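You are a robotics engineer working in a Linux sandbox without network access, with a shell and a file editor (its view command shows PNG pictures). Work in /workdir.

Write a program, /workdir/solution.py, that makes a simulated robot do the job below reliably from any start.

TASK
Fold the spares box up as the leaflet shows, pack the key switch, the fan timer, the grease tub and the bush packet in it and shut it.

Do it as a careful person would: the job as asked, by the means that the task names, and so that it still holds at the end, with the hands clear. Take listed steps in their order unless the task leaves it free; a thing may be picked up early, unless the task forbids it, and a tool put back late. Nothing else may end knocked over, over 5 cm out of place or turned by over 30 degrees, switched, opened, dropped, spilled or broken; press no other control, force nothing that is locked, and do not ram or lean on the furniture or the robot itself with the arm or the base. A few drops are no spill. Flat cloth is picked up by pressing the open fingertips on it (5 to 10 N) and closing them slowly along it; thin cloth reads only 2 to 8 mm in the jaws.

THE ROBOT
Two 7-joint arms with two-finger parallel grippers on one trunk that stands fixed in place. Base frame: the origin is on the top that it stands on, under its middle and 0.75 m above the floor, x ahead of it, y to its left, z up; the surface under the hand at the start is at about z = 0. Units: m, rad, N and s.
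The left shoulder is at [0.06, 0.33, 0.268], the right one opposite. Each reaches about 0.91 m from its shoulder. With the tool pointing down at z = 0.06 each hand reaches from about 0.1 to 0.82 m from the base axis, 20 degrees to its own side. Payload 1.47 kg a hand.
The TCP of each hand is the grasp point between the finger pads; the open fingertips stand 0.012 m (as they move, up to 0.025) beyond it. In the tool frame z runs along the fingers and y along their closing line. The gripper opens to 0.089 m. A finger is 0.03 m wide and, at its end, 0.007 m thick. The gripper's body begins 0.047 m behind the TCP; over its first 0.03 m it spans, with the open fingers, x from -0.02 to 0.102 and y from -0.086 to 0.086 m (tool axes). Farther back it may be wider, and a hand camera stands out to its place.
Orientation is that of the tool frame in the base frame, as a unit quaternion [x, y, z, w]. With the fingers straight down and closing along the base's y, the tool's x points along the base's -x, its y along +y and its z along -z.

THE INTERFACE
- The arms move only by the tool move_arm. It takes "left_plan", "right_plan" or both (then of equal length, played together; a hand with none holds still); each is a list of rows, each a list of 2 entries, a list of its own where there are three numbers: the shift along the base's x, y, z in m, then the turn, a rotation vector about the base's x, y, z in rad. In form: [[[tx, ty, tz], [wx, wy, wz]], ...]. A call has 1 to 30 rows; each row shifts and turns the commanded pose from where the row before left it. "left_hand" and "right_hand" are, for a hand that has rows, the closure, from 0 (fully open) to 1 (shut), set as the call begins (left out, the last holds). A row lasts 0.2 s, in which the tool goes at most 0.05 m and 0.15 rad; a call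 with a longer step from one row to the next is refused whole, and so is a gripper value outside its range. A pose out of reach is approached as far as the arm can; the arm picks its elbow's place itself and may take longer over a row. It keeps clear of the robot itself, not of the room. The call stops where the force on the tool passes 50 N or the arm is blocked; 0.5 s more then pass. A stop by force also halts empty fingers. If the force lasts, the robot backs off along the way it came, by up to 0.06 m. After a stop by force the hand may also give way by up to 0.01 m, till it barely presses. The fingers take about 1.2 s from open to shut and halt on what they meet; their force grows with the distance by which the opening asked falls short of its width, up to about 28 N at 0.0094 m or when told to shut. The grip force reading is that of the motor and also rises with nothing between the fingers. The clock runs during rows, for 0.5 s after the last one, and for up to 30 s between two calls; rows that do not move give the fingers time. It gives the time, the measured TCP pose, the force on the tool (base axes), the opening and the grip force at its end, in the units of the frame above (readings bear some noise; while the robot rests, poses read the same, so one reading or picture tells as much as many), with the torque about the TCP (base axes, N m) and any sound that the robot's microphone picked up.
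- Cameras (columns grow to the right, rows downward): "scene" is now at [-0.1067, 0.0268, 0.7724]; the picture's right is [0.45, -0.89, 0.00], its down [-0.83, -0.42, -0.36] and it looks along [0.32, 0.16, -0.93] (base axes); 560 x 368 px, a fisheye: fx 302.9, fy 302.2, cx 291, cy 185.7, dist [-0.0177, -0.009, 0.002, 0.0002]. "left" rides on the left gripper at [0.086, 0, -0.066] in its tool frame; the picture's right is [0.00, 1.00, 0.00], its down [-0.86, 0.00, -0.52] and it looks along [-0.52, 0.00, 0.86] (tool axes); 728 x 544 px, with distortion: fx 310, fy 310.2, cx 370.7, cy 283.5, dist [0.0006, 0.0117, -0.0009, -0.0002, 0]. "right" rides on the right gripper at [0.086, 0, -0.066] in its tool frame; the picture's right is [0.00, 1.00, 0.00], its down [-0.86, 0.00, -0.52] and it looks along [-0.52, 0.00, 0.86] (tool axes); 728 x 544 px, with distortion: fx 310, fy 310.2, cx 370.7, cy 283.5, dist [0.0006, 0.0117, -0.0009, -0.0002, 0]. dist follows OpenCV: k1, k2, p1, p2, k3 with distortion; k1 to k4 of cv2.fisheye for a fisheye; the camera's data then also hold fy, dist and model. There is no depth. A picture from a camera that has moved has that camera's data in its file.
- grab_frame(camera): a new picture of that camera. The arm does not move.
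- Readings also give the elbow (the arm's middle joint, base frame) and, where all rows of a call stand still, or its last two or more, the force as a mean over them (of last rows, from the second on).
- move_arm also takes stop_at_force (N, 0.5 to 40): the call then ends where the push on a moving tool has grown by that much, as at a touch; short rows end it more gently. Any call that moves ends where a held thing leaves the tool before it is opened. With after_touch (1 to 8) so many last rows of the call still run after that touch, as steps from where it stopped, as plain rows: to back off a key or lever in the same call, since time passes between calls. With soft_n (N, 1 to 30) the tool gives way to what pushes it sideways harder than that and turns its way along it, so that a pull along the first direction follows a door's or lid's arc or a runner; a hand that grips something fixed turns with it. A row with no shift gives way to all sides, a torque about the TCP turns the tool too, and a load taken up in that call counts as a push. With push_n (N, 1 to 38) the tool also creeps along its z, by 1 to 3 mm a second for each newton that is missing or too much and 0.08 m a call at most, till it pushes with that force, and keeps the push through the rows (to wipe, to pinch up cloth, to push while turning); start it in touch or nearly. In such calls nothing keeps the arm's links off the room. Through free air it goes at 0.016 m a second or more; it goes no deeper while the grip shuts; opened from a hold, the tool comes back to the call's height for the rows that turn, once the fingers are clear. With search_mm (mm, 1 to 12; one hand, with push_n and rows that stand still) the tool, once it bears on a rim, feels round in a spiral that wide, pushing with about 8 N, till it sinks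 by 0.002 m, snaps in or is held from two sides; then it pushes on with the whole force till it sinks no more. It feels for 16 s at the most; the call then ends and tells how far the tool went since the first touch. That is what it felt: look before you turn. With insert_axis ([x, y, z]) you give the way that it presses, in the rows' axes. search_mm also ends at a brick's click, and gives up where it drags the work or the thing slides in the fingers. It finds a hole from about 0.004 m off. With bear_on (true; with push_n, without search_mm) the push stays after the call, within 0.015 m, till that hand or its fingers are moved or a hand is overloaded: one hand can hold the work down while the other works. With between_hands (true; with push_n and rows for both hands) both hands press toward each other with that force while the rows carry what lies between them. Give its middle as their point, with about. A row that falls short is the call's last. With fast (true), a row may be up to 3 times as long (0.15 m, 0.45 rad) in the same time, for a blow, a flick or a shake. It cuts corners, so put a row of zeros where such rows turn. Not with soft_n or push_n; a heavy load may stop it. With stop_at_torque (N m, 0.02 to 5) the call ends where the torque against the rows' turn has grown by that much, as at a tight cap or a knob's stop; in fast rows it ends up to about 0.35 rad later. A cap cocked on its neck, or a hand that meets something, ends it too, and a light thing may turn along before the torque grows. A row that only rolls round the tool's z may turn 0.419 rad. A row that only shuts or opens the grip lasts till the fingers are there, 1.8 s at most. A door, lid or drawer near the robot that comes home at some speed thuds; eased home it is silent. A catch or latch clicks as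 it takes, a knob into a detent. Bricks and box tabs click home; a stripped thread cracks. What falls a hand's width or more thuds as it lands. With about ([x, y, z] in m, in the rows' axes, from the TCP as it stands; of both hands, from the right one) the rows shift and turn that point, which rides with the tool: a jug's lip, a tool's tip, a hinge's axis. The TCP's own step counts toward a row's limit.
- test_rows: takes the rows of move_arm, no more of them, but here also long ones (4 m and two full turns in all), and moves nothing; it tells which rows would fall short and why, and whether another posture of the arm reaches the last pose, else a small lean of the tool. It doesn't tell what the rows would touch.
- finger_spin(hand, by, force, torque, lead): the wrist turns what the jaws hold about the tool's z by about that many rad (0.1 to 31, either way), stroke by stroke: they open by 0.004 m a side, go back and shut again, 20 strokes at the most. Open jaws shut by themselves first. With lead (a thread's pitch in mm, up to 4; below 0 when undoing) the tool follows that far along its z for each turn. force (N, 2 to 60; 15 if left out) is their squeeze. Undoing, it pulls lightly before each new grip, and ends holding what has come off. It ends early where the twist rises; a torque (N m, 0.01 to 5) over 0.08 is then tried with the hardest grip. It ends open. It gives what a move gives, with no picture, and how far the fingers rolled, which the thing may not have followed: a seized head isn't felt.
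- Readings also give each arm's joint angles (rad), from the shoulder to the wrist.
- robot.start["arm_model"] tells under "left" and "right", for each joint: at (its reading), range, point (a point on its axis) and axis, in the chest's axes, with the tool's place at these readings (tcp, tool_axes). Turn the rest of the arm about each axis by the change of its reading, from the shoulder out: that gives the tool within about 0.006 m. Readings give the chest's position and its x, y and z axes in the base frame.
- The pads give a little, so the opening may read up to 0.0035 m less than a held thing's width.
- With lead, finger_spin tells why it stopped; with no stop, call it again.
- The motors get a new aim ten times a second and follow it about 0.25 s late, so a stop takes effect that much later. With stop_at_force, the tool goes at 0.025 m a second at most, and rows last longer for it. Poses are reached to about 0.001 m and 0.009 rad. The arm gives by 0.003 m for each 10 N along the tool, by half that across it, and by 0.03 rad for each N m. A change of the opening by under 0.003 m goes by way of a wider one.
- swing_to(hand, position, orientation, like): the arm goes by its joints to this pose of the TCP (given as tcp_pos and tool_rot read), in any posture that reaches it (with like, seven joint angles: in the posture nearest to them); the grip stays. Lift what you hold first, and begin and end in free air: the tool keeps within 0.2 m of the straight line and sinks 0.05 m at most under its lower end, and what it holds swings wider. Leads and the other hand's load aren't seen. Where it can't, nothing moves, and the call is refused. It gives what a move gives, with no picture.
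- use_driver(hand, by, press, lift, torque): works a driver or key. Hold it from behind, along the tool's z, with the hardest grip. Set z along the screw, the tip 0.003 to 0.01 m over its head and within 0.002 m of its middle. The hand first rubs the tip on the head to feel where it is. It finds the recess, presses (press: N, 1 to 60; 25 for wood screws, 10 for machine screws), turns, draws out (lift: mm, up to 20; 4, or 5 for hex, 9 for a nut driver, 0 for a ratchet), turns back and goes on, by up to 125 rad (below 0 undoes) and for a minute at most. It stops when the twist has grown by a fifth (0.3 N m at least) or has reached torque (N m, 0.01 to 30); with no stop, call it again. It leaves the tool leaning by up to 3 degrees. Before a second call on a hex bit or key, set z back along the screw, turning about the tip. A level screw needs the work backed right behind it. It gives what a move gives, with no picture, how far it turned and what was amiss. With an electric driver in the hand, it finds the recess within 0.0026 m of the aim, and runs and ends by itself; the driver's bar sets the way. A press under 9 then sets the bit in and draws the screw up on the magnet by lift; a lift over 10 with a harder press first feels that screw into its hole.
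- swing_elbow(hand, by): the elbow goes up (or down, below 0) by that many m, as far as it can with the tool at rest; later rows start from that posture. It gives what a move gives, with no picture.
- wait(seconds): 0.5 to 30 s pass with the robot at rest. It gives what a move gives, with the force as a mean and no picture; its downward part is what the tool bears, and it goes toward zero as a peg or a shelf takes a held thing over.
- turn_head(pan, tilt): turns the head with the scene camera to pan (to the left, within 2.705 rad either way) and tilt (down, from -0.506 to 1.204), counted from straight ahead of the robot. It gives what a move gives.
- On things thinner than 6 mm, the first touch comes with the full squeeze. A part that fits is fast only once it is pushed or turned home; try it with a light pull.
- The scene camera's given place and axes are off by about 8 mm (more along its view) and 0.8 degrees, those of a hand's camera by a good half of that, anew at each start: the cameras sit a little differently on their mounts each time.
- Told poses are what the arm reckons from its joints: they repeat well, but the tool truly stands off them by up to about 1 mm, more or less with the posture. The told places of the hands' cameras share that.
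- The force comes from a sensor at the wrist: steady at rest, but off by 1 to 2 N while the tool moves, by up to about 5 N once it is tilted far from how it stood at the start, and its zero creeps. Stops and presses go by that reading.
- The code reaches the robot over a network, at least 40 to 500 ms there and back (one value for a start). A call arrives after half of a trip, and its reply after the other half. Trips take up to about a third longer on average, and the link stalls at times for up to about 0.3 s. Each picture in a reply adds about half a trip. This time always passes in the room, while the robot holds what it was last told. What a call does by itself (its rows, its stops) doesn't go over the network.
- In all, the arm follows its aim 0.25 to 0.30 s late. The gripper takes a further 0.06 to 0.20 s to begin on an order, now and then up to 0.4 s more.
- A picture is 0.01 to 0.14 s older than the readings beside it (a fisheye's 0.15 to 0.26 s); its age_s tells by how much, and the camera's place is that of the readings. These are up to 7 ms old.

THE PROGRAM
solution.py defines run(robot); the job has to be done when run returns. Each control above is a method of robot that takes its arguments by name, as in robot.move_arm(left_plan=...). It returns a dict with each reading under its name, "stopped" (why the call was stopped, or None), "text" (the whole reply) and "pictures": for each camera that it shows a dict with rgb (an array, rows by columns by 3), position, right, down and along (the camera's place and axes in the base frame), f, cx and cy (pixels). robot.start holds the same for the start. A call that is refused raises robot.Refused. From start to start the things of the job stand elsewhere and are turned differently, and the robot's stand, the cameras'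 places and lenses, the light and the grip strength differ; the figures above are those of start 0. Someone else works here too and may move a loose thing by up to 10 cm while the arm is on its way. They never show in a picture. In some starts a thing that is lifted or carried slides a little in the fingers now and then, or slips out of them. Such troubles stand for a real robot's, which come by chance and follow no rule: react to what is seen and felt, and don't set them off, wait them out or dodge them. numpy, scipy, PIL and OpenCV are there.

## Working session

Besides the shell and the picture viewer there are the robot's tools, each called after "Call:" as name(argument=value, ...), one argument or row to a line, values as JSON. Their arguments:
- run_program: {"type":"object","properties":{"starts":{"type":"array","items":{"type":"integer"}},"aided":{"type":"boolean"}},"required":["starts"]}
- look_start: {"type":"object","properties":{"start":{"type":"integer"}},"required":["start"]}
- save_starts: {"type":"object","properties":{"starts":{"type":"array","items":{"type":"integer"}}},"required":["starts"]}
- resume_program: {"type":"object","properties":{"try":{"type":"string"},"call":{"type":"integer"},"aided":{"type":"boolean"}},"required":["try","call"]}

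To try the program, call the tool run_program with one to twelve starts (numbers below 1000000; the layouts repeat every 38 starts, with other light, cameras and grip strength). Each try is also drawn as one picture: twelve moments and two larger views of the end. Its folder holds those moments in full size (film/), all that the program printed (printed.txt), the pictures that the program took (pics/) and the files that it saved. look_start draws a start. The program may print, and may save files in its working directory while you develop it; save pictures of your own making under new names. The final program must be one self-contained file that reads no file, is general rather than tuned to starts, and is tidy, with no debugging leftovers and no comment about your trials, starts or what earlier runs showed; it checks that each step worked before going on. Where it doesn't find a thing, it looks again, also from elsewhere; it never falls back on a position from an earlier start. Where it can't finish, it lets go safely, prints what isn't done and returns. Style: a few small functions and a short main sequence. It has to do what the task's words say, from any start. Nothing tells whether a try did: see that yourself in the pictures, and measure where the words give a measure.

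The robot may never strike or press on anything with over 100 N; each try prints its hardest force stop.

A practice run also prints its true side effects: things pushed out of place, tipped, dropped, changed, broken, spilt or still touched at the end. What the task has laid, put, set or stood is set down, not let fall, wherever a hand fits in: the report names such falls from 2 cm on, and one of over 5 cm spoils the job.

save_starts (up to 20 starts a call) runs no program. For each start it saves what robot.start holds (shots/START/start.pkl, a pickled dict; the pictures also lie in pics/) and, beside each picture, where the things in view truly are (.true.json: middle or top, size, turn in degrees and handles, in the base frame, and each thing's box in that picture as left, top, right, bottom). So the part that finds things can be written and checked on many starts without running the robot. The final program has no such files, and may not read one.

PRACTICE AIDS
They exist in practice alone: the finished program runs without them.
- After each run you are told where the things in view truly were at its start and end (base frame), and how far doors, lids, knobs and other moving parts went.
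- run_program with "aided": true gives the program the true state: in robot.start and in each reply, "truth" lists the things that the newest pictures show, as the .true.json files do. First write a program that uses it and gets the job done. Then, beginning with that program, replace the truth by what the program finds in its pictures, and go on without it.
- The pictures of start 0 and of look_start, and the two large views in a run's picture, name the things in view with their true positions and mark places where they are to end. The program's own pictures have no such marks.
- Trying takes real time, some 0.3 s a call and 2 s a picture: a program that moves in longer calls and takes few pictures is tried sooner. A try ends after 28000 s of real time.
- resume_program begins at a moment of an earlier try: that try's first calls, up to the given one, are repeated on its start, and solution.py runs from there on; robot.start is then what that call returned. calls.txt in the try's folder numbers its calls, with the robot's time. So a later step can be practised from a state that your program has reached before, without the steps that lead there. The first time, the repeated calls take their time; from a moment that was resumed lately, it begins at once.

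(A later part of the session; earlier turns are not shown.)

```bash
cd /workdir; ls; wc -l src/*.py; cat src/40_pack.py
```

```text
dev
pics
runs
shots
solution.py
src
start0
  210 src/10_motion.py
  207 src/20_vision.py
  106 src/24_table.py
   48 src/26_things.py
   85 src/28_bench.py
  462 src/30_ops.py
  106 src/40_pack.py
   31 src/90_main.py
 1255 total


CARRY = 72.0


def grip_on(found, azimuth, z):
    return np.array([*found[:2], z, azimuth, *lean_off(LEFT, found[:2])])


def grip_azimuths(found, period):
    """The ways in which the left hand can take a thing; first those with room for its camera and level jaws."""
    def cost(azimuth):
        room = distance(np.array([*BASES.values(), (0, 0)]), found[:2] + 100 * unit(azimuth)).min()
        return max(200 - room, 0) + abs(azimuth - 90) / 10 + abs(lean_off(LEFT, found[:2]) @ unit(azimuth + 90))

    azimuths = np.arange(found[2] % period - 180, 180, period)
    return sorted(azimuths[(np.abs(azimuths) < 130) & (np.abs(azimuths - heading(LEFT, found[:2])) < 155)], key=cost)


def find_thing(bench, thing, around, tries):
    """Looks for a thing near a place, from another side at each try."""
    bearing = heading(LEFT, around[:2])
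    spot = BASES[LEFT] + max(distance(around[:2], BASES[LEFT]) + 40, 240) * unit(bearing)
    azimuth = min(bearing + (0, -70, 60)[tries % 3], 120)
    bench.arms.hover({LEFT: np.array([min(spot[0], 380), spot[1], HIGH, azimuth, 0, 0]),
                      RIGHT: bench.pose((20, -290), HIGH, -90)})
    return search_thing([bench.view(LEFT)], thing, around, 230)


def reach_for(bench, thing, found, tries):
    """Brings the left hand down over a thing, looking again on the way; gives the pose to grip it in."""
    for look in range(4):
        if found is None:
            break
        azimuths = grip_azimuths(found, thing.period)
        above = grip_on(found, azimuths[(tries + 1) // 2 % len(azimuths)], 130)
        bench.arms.travel({LEFT: above}, z=130, width=thing.width + (22, 9)[tries % 2])
        found = search_thing([bench.view(LEFT)], thing, found, 150)
        if found is None:
            break
        twist = (found[2] - above[3] + thing.period / 2) % thing.period - thing.period / 2
        shift = distance(found[:2], above[:2])
        if shift < 20 and abs(twist) < 20:
            bench.arms.move(LEFT, grip_on(found, above[3] + twist, 54))
            if still_there(bench.view(LEFT), thing, found) or look > 1 and shift < 6:
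                on_tray = np.abs(turned(found[:2] - bench.tray[:2], -bench.tray[2])).max() < 100
                return grip_on(found, above[3] + twist, 6 + (TRAY_FLOOR if on_tray else CARD))
    return None


def holds(arms):
    return 15 < arms.width(LEFT) < 60


def take(arms, grip):
    """Grips a thing from above and lifts it; tells whether it is in the jaws."""
    opening = arms.width(LEFT)
    arms.touch(LEFT, grip + [0, 0, np.hypot(*grip[4:]) / 4, 0, 0, 0], force=4, step=5)
    log('down', grip, arms.pose(LEFT)[2], arms.force(LEFT))
    if arms.pose(LEFT)[2] < grip[2] + 8:
        arms.move(LEFT, *[arms.aim[LEFT]] * 5, width=0)
        log('grip', arms.width(LEFT), arms.force(LEFT))
        if holds(arms):
            arms.move(LEFT, arms.raised(LEFT, CARRY), step=15)
            return holds(arms)
        let_go(arms, LEFT, opening)
    return False


def lower(arms, pose):
    """Carries what the left hand holds over the pose and lowers it; tells whether it came to stand there."""
    arms.lift(LEFT, CARRY)
    way = np.linspace(arms.aim[LEFT], [*pose[:2], CARRY, *pose[3:]], 7)[1:]
    arrived = arms.move(LEFT, *[kept_off(LEFT, point) for point in way[:-1]], way[-1], step=30)
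    log('carried', arms.width(LEFT), arms.force(LEFT), arms.pose(LEFT))
    if arrived and holds(arms):
        arms.touch(LEFT, pose - [0, 0, 9, 0, 0, 0], force=4, step=5)
        log('set', arms.pose(LEFT)[2] - pose[2], arms.width(LEFT), arms.force(LEFT))
    return holds(arms) and arms.pose(LEFT)[2] < pose[2] + 12


def pack(bench, name, tries):
    """Tries to put one thing in its place in the box, and else puts it back; tells whether it is packed."""
    mark(bench, name)
    arms, thing, packed = bench.arms, THINGS[name], False
    grip = reach_for(bench, thing, find_thing(bench, thing, bench.lost.get(name, bench.tray), tries), tries)
    truly(name, grip)
    if grip is not None and take(arms, grip):
        packed = lower(arms, bench.pose(thing.slot, CARD + 6, 90, (0, grip[4:] @ unit(grip[3]))))
        if not packed and holds(arms):
            lower(arms, grip)
        bench.lost[name] = arms.pose(LEFT)
        let_go(arms, LEFT, arms.width(LEFT) + 8)
    arms.lift(LEFT, HIGH)
    bench.look()
    truly(name, bench.pose(thing.slot, 0, 90))
    return packed


def pack_things(bench):
    """Packs the things in turn; one that is hemmed in waits till the others are gone."""
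    rest = list(THINGS)
    for first in range(0, 8, 2):
        rest = [name for name in rest if not (pack(bench, name, first) or pack(bench, name, first + 1))]
    if rest:
        raise Unfinished('the ' + ' and the '.join(rest) + ' could not be packed')
```

```bash
cd /workdir; cat src/90_main.py; cat src/26_things.py; cat dev/mk.sh; cat dev/shim.py
```

```text
def fold_box(bench):
    for name in ('far side', 'near side'):
        fold(bench, name, fold_side, 87, 82)
    for name in ('near back ear', 'far back ear', 'far front ear', 'near front ear'):
        fold(bench, name, fold_ear, 91, 86)
    fold_front(bench)
    fold(bench, 'far wing', fold_wing, 86, 84)
    fold(bench, 'tuck', fold_tuck, 79, 66)
    fold(bench, 'near wing', fold_wing, 86, 83.5)
    fold(bench, 'back wall', lift_lid, 20, 15, ['lid'])
    fold(bench, 'back wall', raise_back, 44, 30)


def shut_box(bench):
    fold(bench, 'lid', shut_lid, 92, 168, ['back wall'])


def run(robot):
    bench = Bench(Arms(robot))
    steps = {'lay the blank ready': prepare, 'fold the box': fold_box, 'pack it': pack_things, 'shut it': shut_box}
    try:
        for name, step in list(steps.items()):
            step(bench)
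            del steps[name]
        log('DONE')
    except (Unfinished, robot.Refused) as trouble:
        log('NOT DONE', trouble)
        bench.arms.withdraw()
        print(f'Stopped, as {trouble}. Not done: {", ".join(steps)}.')


def oblong(length, width):
    return across([(length / 2, -width / 2), (length / 2, width / 2)])


def pale(view):
    return ramp(view.colour, 0.28, 0.16) * ramp(view.light / (cv2.blur(view.light, (75, 75)) + 1), 1.0, 1.2)


def keys(view):
    return cv2.dilate(np.maximum(pale(view), ramp(-view.tint[..., 1], 0.2, 0.4)), np.ones((3, 3)))


def yellow(view):
    return ramp(view.tint @ [-0.35, 1], 0.01, 0.07) * ramp(view.tint @ [1, -1], 0.03, 0.12)


def blue(view):
    matt = ramp(-view.tint[..., 0] - np.abs(view.tint[..., 1]), 0.1, 0.25)
    return np.maximum(matt, ndimage.binary_fill_holes(ndimage.binary_closing(matt > 0.5, iterations=6)))


# What marks a thing's top, the top's outline and height, the turn after which it looks the same,
# the thing's width between the jaws and its place in the box.
Thing = namedtuple('Thing', 'marks outline height period width slot')
THINGS = {
    'key switch': Thing(keys, oblong(64, 16), 26, 180, 26, (-56, -12)),
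    'fan timer': Thing(pale, oblong(40, 40), 18, 90, 44, (-5, -38)),
    'grease tub': Thing(yellow, 21 * unit(np.arange(0, 360, 15)).T, 27, 30, 46, (-5, 19)),
    'bush packet': Thing(blue, oblong(53, 33), 18, 180, 36, (51, -10)),
}


def search_thing(views, thing, around, radius):
    """The place of a thing's top within the radius, or None where the views don't show one."""
    evidence = from_above(views, thing.marks, TRAY_FLOOR + thing.height)
    allowed = distance(GROUND[..., :2], around[:2]) < radius
    found, merit = search_shape(evidence, [thing.outline], range(0, thing.period, 5), 2, allowed)
    log('  thing', found, 100 * merit)
    return found if merit > 0.3 else None


def still_there(view, thing, found):
    evidence = from_above([view], thing.marks, TRAY_FLOOR + thing.height)
    merit = search_shape(evidence, [thing.outline], found[2:], 0, distance(GROUND[..., :2], found[:2]) < 6)[1]
    log('  still', 100 * merit)
    return merit > 0.68
#!/bin/bash
# mk.sh            : whole program with logging
# mk.sh eN TRY CALL: dev/eN.py defines go(bench); resumes from the state marked at CALL of TRY
cd /workdir; cat src/*.py dev/shim.py > solution.py
if [ -z "$1" ]; then printf '\n_run = run\ndef run(robot):\n    _run(Spy(robot))\n' >> solution.py
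elif [ -z "$2" ]; then cat dev/$1.py >> solution.py; printf '\ndef run(robot):\n    go(Bench(Arms(Spy(robot))))\n' >> solution.py
else cat dev/$1.py >> solution.py; printf '\ndef run(robot):\n    go(restored(robot, %s, "%s"))\n' $3 "$(cat runs/$2/state_$3.txt)" >> solution.py; fi
python3 -c "import ast;ast.parse(open('solution.py').read())"

# ---- development shim
import json, pickle, base64, zlib, traceback
np.set_printoptions(precision=1, suppress=True, linewidth=170)
LOG = open('log.txt', 'w', buffering=1); RAW = open('raw.txt', 'w', buffering=1)
CALLS = [0]; CLOCK = [0]; TRUTH = {}; FRESH = {}
def log(*a):
    print(f'[{CALLS[0]}]', *[np.round(x, 1) if isinstance(x, (float, np.floating, np.ndarray)) else x for x in a], file=LOG)
class Spy:
    def __init__(s, r, first=0): s.r = r; s.start = r.start; s.Refused = r.Refused; CALLS[0] = first; s.note(r.start)
    def note(s, r):
        CLOCK[0] = r.get('clock', CLOCK[0])
        for t in r.get('truth') or []: TRUTH[t['name'].replace('spares box ', '')] = t; FRESH[t['name'].replace('spares box ', '')] = CALLS[0]
    def __getattr__(s, name):
        def f(**kw):
            r = getattr(s.r, name)(**kw); CALLS[0] += 1; s.note(r)
            print(json.dumps(dict({k: v for k, v in r.items() if k not in ('pictures', 'text', 'arm_model')}, call=CALLS[0], name=name, opts={k: v for k, v in kw.items() if 'plan' not in k}), default=lambda o: o.tolist()), file=RAW)
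            if name != 'grab_frame':
                for l in r['text'].split('\n'):
                    if l and not l.startswith(('clock', 'left_', 'right_', 'chest', 'head', 'left joints', 'right joints')) and 'changed by as much as was asked' not in l and 'stops so far' not in l: log('  >', l[:200])
            return r
        return f
SHORT = {'left side': 'far side', 'right side': 'near side', 'left front ear': 'far front ear', 'right front ear': 'near front ear', 'left back ear': 'far back ear', 'right back ear': 'near back ear', 'front wall': 'front wall', 'wall top': 'wall top', 'inner wall': 'inner wall',
         'back wall': 'back wall', 'lid': 'lid', 'left lid wing': 'far wing', 'right lid wing': 'near wing', 'lid flap': 'tuck'}
def abbr(n): return ''.join(w[0] for w in n.split()).upper()
def true_folds(age=3): return {SHORT[n]: t['now'] for n, t in TRUTH.items() if n in SHORT and CALLS[0] - FRESH[n] <= age}
def snap(arms, cam, quiet=False):
    arms.robot.grab_frame(camera=cam)
    if not quiet: log('   snap', true_box(), *[f'{abbr(n)}={a:.0f}' for n, a in sorted(true_folds(0).items()) if abs(a) > 0.9 and n in ('back wall', 'lid', 'tuck', 'far wing', 'near wing', 'wall top')])
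    return True
def true_box():
    t = TRUTH.get('spares box')
    return np.array([t['centre'][0] * 1000, t['centre'][1] * 1000, t['yaw'] % 360 - 180]) if t else np.zeros(3)
def report(bench, box, folds, quality):
    T = true_folds(); err = box - true_box(); err[2] = (err[2] + 180) % 360 - 180
    log(f'  fit q={100 * quality:.0f}', box, 'err', err if TRUTH else '', *[f'{abbr(n)}={folds.get(n, 0):.0f}/{T[n]:.0f}' if n in T else f'{abbr(n)}={folds[n]:.0f}' for n in PANELS if folds.get(n) or abs(T.get(n, 0)) > 2])
def mark(bench, name):
    log('==', name, f't={CLOCK[0]:.0f}')
    state = dict(bench.__dict__, arms=None, room=np.clip(bench.room, -120, 120).astype(np.int8), aim=bench.arms.aim)
    open(f'state_{CALLS[0]}.txt', 'w').write(base64.b64encode(zlib.compress(pickle.dumps(state))).decode())
def restored(robot, call, text):
    bench = Bench(Arms(Spy(robot, call))); state = pickle.loads(zlib.decompress(base64.b64decode(text))); state.pop('aim')
    bench.__dict__.update(state, arms=bench.arms, room=state['room'].astype(float)); return bench
def truly(name, pose):
    t = TRUTH.get(name)
    if t and pose is not None:
        d = turned(np.array(t['centre'][:2]) * 1000 - pose[:2], -pose[3]); per = THINGS[name].period
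        log('  truly', name, 'along/across', d, 'yaw', (t['yaw'] - pose[3] + per / 2) % per - per / 2, 'z', t['foot_top_z'], 'tilt', t['tilt'], 'age', CALLS[0] - FRESH[name])
```

```bash
cd /workdir; cat src/10_motion.py src/24_table.py src/28_bench.py
```

```text
from collections import namedtuple

import cv2
import numpy as np
from scipy import ndimage
from scipy.spatial.transform import Rotation

LEFT, RIGHT = 'left', 'right'
OTHER = {LEFT: RIGHT, RIGHT: LEFT}
BASES = {LEFT: np.array([60, 330]), RIGHT: np.array([60, -330])}
TIP = 24.0
HALF_FINGER = 15.4
WRIST = 271.0
NEAREST = 215.0
HIGH = 225.0


class Unfinished(Exception):
    """A step of the job could not be done."""


def unit(degrees):
    return np.array([np.cos(np.radians(degrees)), np.sin(np.radians(degrees))])


def distance(points, point):
    return np.linalg.norm(points - point, axis=-1)


def turned(points, degrees):
    c, s = unit(degrees)
    return np.asarray(points, float) @ np.array([[c, s], [-s, c]])


def heading(hand, xy):
    """The direction from an arm's base to a place on the table."""
    away = np.asarray(xy) - BASES[hand]
    return np.degrees(np.arctan2(away[..., 1], away[..., 0]))


def lack(hand, xy):
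    """The shift that takes a place out to where the arm's wrist is clear of its own base."""
    return max(NEAREST - distance(xy, BASES[hand]), 0) * unit(heading(hand, xy))


def kept_off(hand, pose):
    return pose + [*lack(hand, pose[:2]), 0, 0, 0, 0]


def lean_off(hand, xy):
    return np.degrees(lack(hand, xy) / WRIST)


def lean_turn(lean):
    return Rotation.from_rotvec([-lean[1], lean[0], 0], degrees=True)


def attitude(pose):
    return lean_turn(pose[4:]) * Rotation.from_euler('xz', [180, pose[3]], degrees=True)


def tcp(pose):
    return (pose[:3] - attitude(pose).apply([0, 0, TIP])) / 1000


def place(frame, xy, z, azimuth, lean=(0, 0)):
    """A hand pose given in a frame (x, y, yaw) on the table."""
    return np.array([*(frame[:2] + turned(xy, frame[2])), z, azimuth + frame[2], *turned(lean, frame[2])])


def shortening(width):
    """How far fingers opened to this width end short of shut ones."""
    return 54.2 - np.sqrt(55 ** 2 - (width / 2 - 9) ** 2)


def row_count(span, step, turn):
    most = turn if np.abs(np.delete(span, 3)).max() > 1e-6 else 22
    return int(max(np.linalg.norm(span[:3]) / step, np.linalg.norm(span[3:]) / most)) + 1


def rows(poses):
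    return [[(tcp(b) - tcp(a)).tolist(), (attitude(b) * attitude(a).inv()).as_rotvec().tolist()]
            for a, b in zip(poses, poses[1:])]


class Arms:
    def __init__(self, robot):
        self.robot, self.reply, self.clicks = robot, dict(robot.start), 0
        self.aim = {hand: self.pose(hand) for hand in (LEFT, RIGHT)}

    def pose(self, hand):
        rotation = Rotation.from_quat(self.reply[hand + '_tool_rot'])
        down = rotation.apply([0, 0, 1])
        slant = np.hypot(down[0], down[1]) + 1e-9
        lean = -down[:2] / slant * np.degrees(np.arctan2(slant, -down[2]))
        x = (lean_turn(lean).inv() * rotation).apply([1, 0, 0])
        least = -225 if hand == LEFT else -135
        azimuth = (np.degrees(np.arctan2(x[1], x[0])) - least) % 360 + least
        return np.array([*(1000 * np.array(self.reply[hand + '_tcp_pos']) + TIP * down), azimuth, *lean])

    def force(self, hand):
        return np.array(self.reply[hand + '_contact_force'])

    def width(self, hand):
        return 1000 * self.reply[hand + '_width']

    def play(self, paths, step=44, turn=8, width=None, **options):
        """Moves the hands through their poses, in step with each other; tells whether they got to the end."""
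        line = [np.array([self.aim[hand] for hand in paths])]
        for poses in map(np.array, zip(*paths.values())):
            count = max(row_count(span, step, turn) for span in poses - line[-1])
            line += list(np.linspace(line[-1], poses, count + 1)[1:])
        if width is not None:
            widths = width if isinstance(width, dict) else dict.fromkeys(paths, width)
            options.update({hand + '_hand': float(np.clip(1 - widths[hand] / 89, 0, 1)) for hand in paths})
        for first in range(0, len(line) - 1, 30):
            plans = {hand + '_plan': rows(np.array(line)[first:first + 31, i]) for i, hand in enumerate(paths)}
            self.reply.update(self.robot.move_arm(**plans, **options))
            self.clicks += self.reply.pop('heard', '').count('click')
            short = bool(self.reply['stopped']) or 'out of reach' in self.reply['text']
            if short:
                break
        for hand, poses in paths.items():
            self.aim[hand] = self.pose(hand) if short or 'push_n' in options else poses[-1]
        return not short

    def move(self, hand, *poses, **options):
        return self.play({hand: poses}, **options)

    def insist(self, hand, *poses, **options):
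        """Moves, and goes again where the call ends early."""
        return any(self.move(hand, *poses, **options) for _ in range(3))

    def touch(self, hand, pose, force=2.0, step=3):
        """Goes toward the pose till the hand meets something; tells whether it did."""
        self.move(hand, pose, step=step, stop_at_force=force)
        return bool(self.reply['stopped'])

    def raised(self, hand, z):
        pose = self.aim[hand].copy()
        pose[2] = max(pose[2], z)
        return pose

    def over(self, hand, pose, z):
        """The way to a pose from above, crossing at height z or more; the hand spins where it is highest."""
        start, above = self.raised(hand, z), pose.copy()
        above[2] = max(pose[2], z)
        spun = (start if start[2] >= above[2] else above).copy()
        bearing = heading(hand, spun[:2])
        spun[3] = np.clip(above[3] if start[2] >= above[2] else start[3], bearing - 165, bearing + 165)
        return [start, kept_off(hand, (start + spun) / 2), spun, kept_off(hand, (spun + above) / 2), above, pose]

    def travel(self, goals, z=70, slack=4, **options):
        """Takes the hands over what stands on the table to their goals."""
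        for _ in range(3):
            arrived = self.play({hand: self.over(hand, pose, z) for hand, pose in goals.items()}, **options)
            self.aim.update({hand: self.pose(hand) for hand in goals})
            if arrived and self.play({hand: [pose] for hand, pose in goals.items()}):
                return
        if max(distance(self.pose(hand), pose) for hand, pose in goals.items()) > slack:
            raise Unfinished('a hand did not get to its place')

    def lift(self, hand, z=70):
        self.insist(hand, self.raised(hand, z))
        self.aim[hand] = self.pose(hand)

    def withdraw(self):
        """Sets down or lets go of whatever a hand has in its jaws, and takes both hands up."""
        for hand in (LEFT, RIGHT):
            self.aim[hand] = pose = self.pose(hand)
            if self.reply[hand + '_grip_force'] > 8 and self.width(hand) > 1:
                if self.width(hand) > 15:
                    self.touch(hand, np.array([*pose[:2], 2, *pose[3:]]), force=4, step=5)
                self.move(hand, *[self.aim[hand]] * 5, width=self.width(hand) + 12)
            self.lift(hand, HIGH)

    def swing(self, hand, pose):
        """Goes to the pose by the joints, with the elbow straight over the line from the shoulder to the hand."""
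        side, bearing = -1 if hand == LEFT else 1, heading(hand, pose[:2])
        try:
            self.reply.update(self.robot.swing_to(
                hand=hand, position=tcp(pose).tolist(), orientation=attitude(pose).as_quat().tolist(),
                like=[side * np.radians(bearing), 0, 0, 2.5, 0, 0.8, side * np.radians(bearing - pose[3])]))
            self.aim[hand] = self.pose(hand)
        except self.robot.Refused:
            log('swing refused')
            self.travel({hand: pose}, z=110, slack=50)

    def hover(self, goals, by_joints=False):
        """Takes the hands, shut, to places high over the table, and sets their elbows straight there."""
        goals = {hand: kept_off(hand, pose) for hand, pose in goals.items()}
        if not by_joints:
            self.travel(goals, z=110, slack=50, width=0)
        for hand, pose in goals.items():
            if by_joints or abs(self.reply[hand + '_joint angles'][2]) > 0.3:
                self.swing(hand, pose)

    def press(self, hand, force, give, rounds):
        """Moves on, by give mm for each newton that is missing, till what the hand touches pushes back so hard."""
        for _ in range(rounds):
            shift = np.clip(give * (self.force(hand) - force), -6, 6)
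            self.move(hand, *[self.aim[hand] + [*shift, 0, 0, 0]] * 2, step=4)

    def bear(self, hand, force):
        """Presses down, and keeps pressing till that hand is moved again."""
        self.press(hand, [0, 0, force], 0.2, 4)
        log('pressed', self.force(hand), self.pose(hand))
        along = force * np.cos(np.radians(np.hypot(*self.aim[hand][4:])))
        self.move(hand, *[self.aim[hand]] * 3, push_n=float(along), bear_on=True)
        log('bear', self.force(hand), self.pose(hand))


CELL = 4.0
GROUND = np.dstack(np.meshgrid(np.arange(-200, 700, CELL), np.arange(-800, 900, CELL), 0.0, indexing='ij'))
TRAY, TRAY_FLOOR = np.array(across([(100, -100), (100, 100)])), 8.0
BLANK = np.vstack([rim(panel[3], 40)[0] for panel in PANELS.values()])
FLAT_ROOM = np.vstack([BLANK, [(171, -45), (171, 45), (0, 207)]])
SIDED_ROOM = np.vstack([BLANK[BLANK[:, 0] < 119], [(140, -110), (140, 110), (-171, -40), (-171, 40), (0, 207)]])
EARED_ROOM = np.vstack([BLANK[np.abs(BLANK[:, 0]) < 119], [(-8, 207), (8, 207)]])
WALLED = np.vstack([rim(across([(88, -248), (88, 73)]), 25)[0], rim(PANELS['tuck'][3], 40)[0],
                    [(0, 95), (-118, -162), (-118, -228)]])
FAR_WING_ROOM = np.vstack([WALLED, [(118, -162), (118, -228), (155, -178)]])
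NEAR_WING_ROOM = np.vstack([WALLED, [(-155, -178), (-25, -325), (100, 0), (100, -175)]])


def from_above(views, pick, z=0):
    """The most that any view shows of something at each cell of the table, at height z."""
    return np.max([sample(np.float32(pick(view)), view.project(GROUND + [0, 0, z])) for view in views], 0)


def box_outlines(folds):
    frames = panel_frames([0, 0, 0], folds)
    return [on_panel(frames[name], panel[3])[:, :2] for name, panel in PANELS.items()]


def footprint(outlines, frame, corner=GROUND[0, 0, :2], shape=GROUND.shape[:2]):
    mask = np.zeros(shape, np.float32)
    for outline in outlines:
        cells = (frame[:2] + turned(outline, frame[2]) - corner) / CELL
        cv2.fillPoly(mask, [np.round(cells[:, ::-1]).astype(np.int32)], 1)
    return mask


def search_shape(evidence, outlines, yaws, margin=5, allowed=np.abs(GROUND[..., 0] - 220) <= 240):
    """The place on the table where a shape best fills the evidence for it, with none around it, and how well."""
    found = []
    for yaw in yaws:
        shape = footprint(outlines, np.array([0, 0, yaw]), -82 * CELL, (165, 165))
        border = cv2.dilate(shape, np.ones((2 * margin + 1,) * 2)) - shape
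        score = cv2.filter2D(evidence, -1, (shape - 2 * border) / shape.sum(), borderType=cv2.BORDER_CONSTANT)
        score[~allowed] = -np.inf
        found.append((score.max(), *GROUND.reshape(-1, 3)[score.argmax(), :2], yaw))
    return np.array(max(found)[1:]), max(found)[0]


def search_box(views, folds, last):
    """The box's rough place; once it has folds, it is only sought near its last place."""
    evidence = np.where(from_above(views, lambda v: v.wood) > 0.5, -1, from_above(views, lambda v: v.white))
    if not folds:
        return search_shape(evidence, box_outlines(folds), range(-180, 180, 3))[0]
    around = distance(GROUND[..., :2], last[:2]) < 130
    return search_shape(evidence, box_outlines(folds), last[2] + np.arange(-45, 46, 3), allowed=around)[0]


def search_tray(views):
    green, wood = (from_above(views, pick, TRAY_FLOOR) for pick in (lambda v: v.green, lambda v: v.wood))
    return search_shape(green - 0.3 * wood * (1 - green), [0.94 * TRAY], range(0, 90, 2))[0]


def free_room(views, box, folds, tray):
    """For each cell, how far the nearest of the other things on the table is (below 0 within one)."""
    own = cv2.dilate(footprint(box_outlines(folds), box), np.ones((7, 7))) > 0
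    coloured = from_above(views, lambda v: (v.colour > 0.3) & (v.wood < 0.1)) > 0.5
    upright = (from_above(views, lambda v: v.white) > 0.5) & (GROUND[..., 0] > 390) & ~own
    taken = (coloured | upright) & (from_above(views, lambda v: v.wood) < 0.95)
    taken = ndimage.binary_closing(ndimage.binary_opening(taken, iterations=2), iterations=6)
    taken |= footprint([0.94 * TRAY], tray) > 0
    return CELL * (ndimage.distance_transform_edt(~taken) - ndimage.distance_transform_edt(taken)) - 12


def spread_out(points, places):
    """Points of the box frame in the base frame, for each of many places of the box."""
    flat = np.asarray(points, float) @ [1, 1j]
    moved = flat * np.exp(1j * np.radians(places[..., 2:])) + places[..., :1] + 1j * places[..., 1:2]
    return np.stack([moved.real, moved.imag], -1)


def clearance(room, points, places):
    cells = np.clip((spread_out(points, places) - GROUND[0, 0, :2]) / CELL + 0.5, 0, np.array(room.shape) - 1)
    return room[cells[..., 0].astype(int), cells[..., 1].astype(int)].min(-1)


def best_place(room, points, wish):
    """A place with room for these points of the box frame: as near to the wished one as may be."""
    places = np.stack(np.meshgrid(np.arange(240, 380, 5), np.arange(-260, 261, 5), np.arange(-15, 16, 5)), -1)
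    places = places.reshape(-1, 3).astype(float)
    cost = 8 * np.maximum(6 - clearance(room, points, places), 0) + np.abs(places - [*wish, 0]) @ [1, 0.5, 3]
    return places[cost.argmin()]


def slide_path(room, start, goal):
    """A short way for the flat blank that keeps it off the other things, as many places."""
    def lay(stops):
        ends = np.concatenate([np.broadcast_to(start, (len(stops), 1, 3)), stops,
                               np.broadcast_to(goal, (len(stops), 1, 3))], 1)
        return np.concatenate([np.linspace(ends[:, i], ends[:, i + 1], 17, axis=1)[:, 1:] for i in range(3)], 1)

    random, best = np.random.default_rng(0), np.linspace(start, goal, 4)[1:3]
    for scatter in (90, 90, 60, 40, 25, 15):
        stops = best + random.normal(size=(400, 2, 3)) * [scatter, scatter, scatter / 3]
        stops[0] = best
        paths = lay(stops)
        steps = np.linalg.norm(np.diff(paths, axis=1, prepend=np.broadcast_to(start, (400, 1, 3))) * [1, 1, 2], axis=2)
        trouble = np.maximum(20 - clearance(room, BLANK, paths), 0) + np.maximum(120 - paths[..., 0], 0) / 4
        best = stops[np.argmin(np.sum(steps * (1 + (trouble / 8) ** 2), 1))]
    return np.vstack([start, lay(best[None])[0]])


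class Bench:
    """What the robot knows: the box's place and folds, the free room, and how its cameras sit."""

    def __init__(self, arms):
        self.arms, self.box, self.folds, self.tray, self.room, self.lost = arms, None, {}, None, None, {}
        self.mounts = {camera: np.zeros(6) for camera in (LEFT, RIGHT, 'scene')}

    def view(self, camera):
        return View(self.arms.robot.grab_frame(camera=camera)['pictures'][camera], self.mounts[camera], camera)

    def pose(self, xy, z, azimuth, lean=(0, 0)):
        return place(self.box, xy, z, azimuth, lean)

    def leaning(self, hand, spots, lean=(0, 0), toward=None, least=NEAREST):
        """Adds to the lean till the wrist is far enough from its own base at these spots of the box frame."""
        away = np.array(spots) - turned(BASES[hand] - self.box[:2], -self.box[2])
        toward = away.mean(0) if toward is None else np.array(toward) * np.sign(away.mean(0) @ toward)
        leans = lean + np.arange(28)[:, None] * toward / np.linalg.norm(toward)
        wrists = away + WRIST * np.sin(np.radians(leans))[:, None]
        return leans[np.minimum(np.linalg.norm(wrists, axis=2).min(1), least).argmax()]

    def survey(self):
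        """Looks over the whole table from several places."""
        arms, views = self.arms, []
        arms.play({hand: [arms.raised(hand, HIGH), np.array([min(pose[0], 320), pose[1], HIGH, *pose[3:]])]
                   for hand, pose in arms.aim.items()}, width=0)
        arms.reply.update(arms.robot.turn_head(pan=0.0, tilt=1.2))
        for x, y, azimuth in ((280, 260, -150), (330, 340, 0), (300, 120, 0)):
            arms.hover({RIGHT: np.array([x, -y, HIGH, -azimuth, 0, 0]), LEFT: np.array([x, y, HIGH, azimuth, 0, 0])},
                       by_joints=not views)
            views += [self.view(camera) for camera in (LEFT, RIGHT, 'scene')[:2 + (y > 300)]]
        self.box, self.tray = search_box(views, self.folds, self.box), search_tray(views)
        self.room = free_room([view for view in views if view.camera['model'] != 'fisheye'],
                              self.box, self.folds, self.tray)
        log('survey', self.box, true_box(), self.tray)

    def update(self, views, name='', slack=1):
        """Takes the box's place, and the named fold, from the views; tells whether the box could be made out."""
        states = LID_STATES if name in LID_STATES[0] else [{name: angle} for angle in ANGLES]

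        def fit(guess):
            box, folds, quality = fit_box(views, guess, self.folds, slack)
            if name.endswith(' ear'):
                folds[name] = ear_angle(views, box, folds, name)
            elif name:
                box, folds, quality = fit_box(views, box, likeliest_folds(views, box, folds, states), slack / 2)
            report(self, box, folds, quality)
            return box, folds, quality

        fits = [fit(self.box)]
        if fits[0][2] < 0.75:
            fits.append(fit(search_box(views, self.folds, self.box)))
        box, folds, quality = max(fits, key=lambda found: found[2])
        if quality > 0.6:
            self.box = box
            self.folds.update({part: folds[part] for part in states[0] if part})
        return quality > 0.6

    def glance(self):
        """Finds the flat blank from where the hands are, even with a camera that is not yet calibrated."""
        return any(self.update([self.view(hand)], slack=3) for hand in (RIGHT, LEFT))

    def look(self, name=''):
        """Looks at the box with both hands from above, and measures the named fold."""
        for _ in range(3):
            self.arms.hover({LEFT: self.pose((0, 55), HIGH, 90), RIGHT: self.pose((0, -155), HIGH, -90)})
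            if self.update([self.view(LEFT), self.view(RIGHT)], name):
                return
            self.survey()
        raise Unfinished('the box cannot be made out')

    def calibrate(self, hand):
        """Finds how the hand's camera sits from views of the flat blank from all round."""
        side, views = 1 if hand == LEFT else -1, []
        for azimuth in (90, -30, -150):
            self.arms.hover({OTHER[hand]: self.pose((20, -50 - 240 * side), HIGH, -90 * side),
                             hand: self.pose((max(10, 305 - self.box[0]), -50 + 30 * side), 190, azimuth * side)})
            views.append(self.view(hand))
        box, _, quality = fit_box(views, self.box, {}, slack=3)
        log('calibrate', hand, views[0].mount * [1, 1, 1, 10, 10, 10], box, true_box(), 100 * quality)
        if quality > 0.6:
            self.box, self.mounts[hand] = box, views[0].mount
        return quality > 0.6
```

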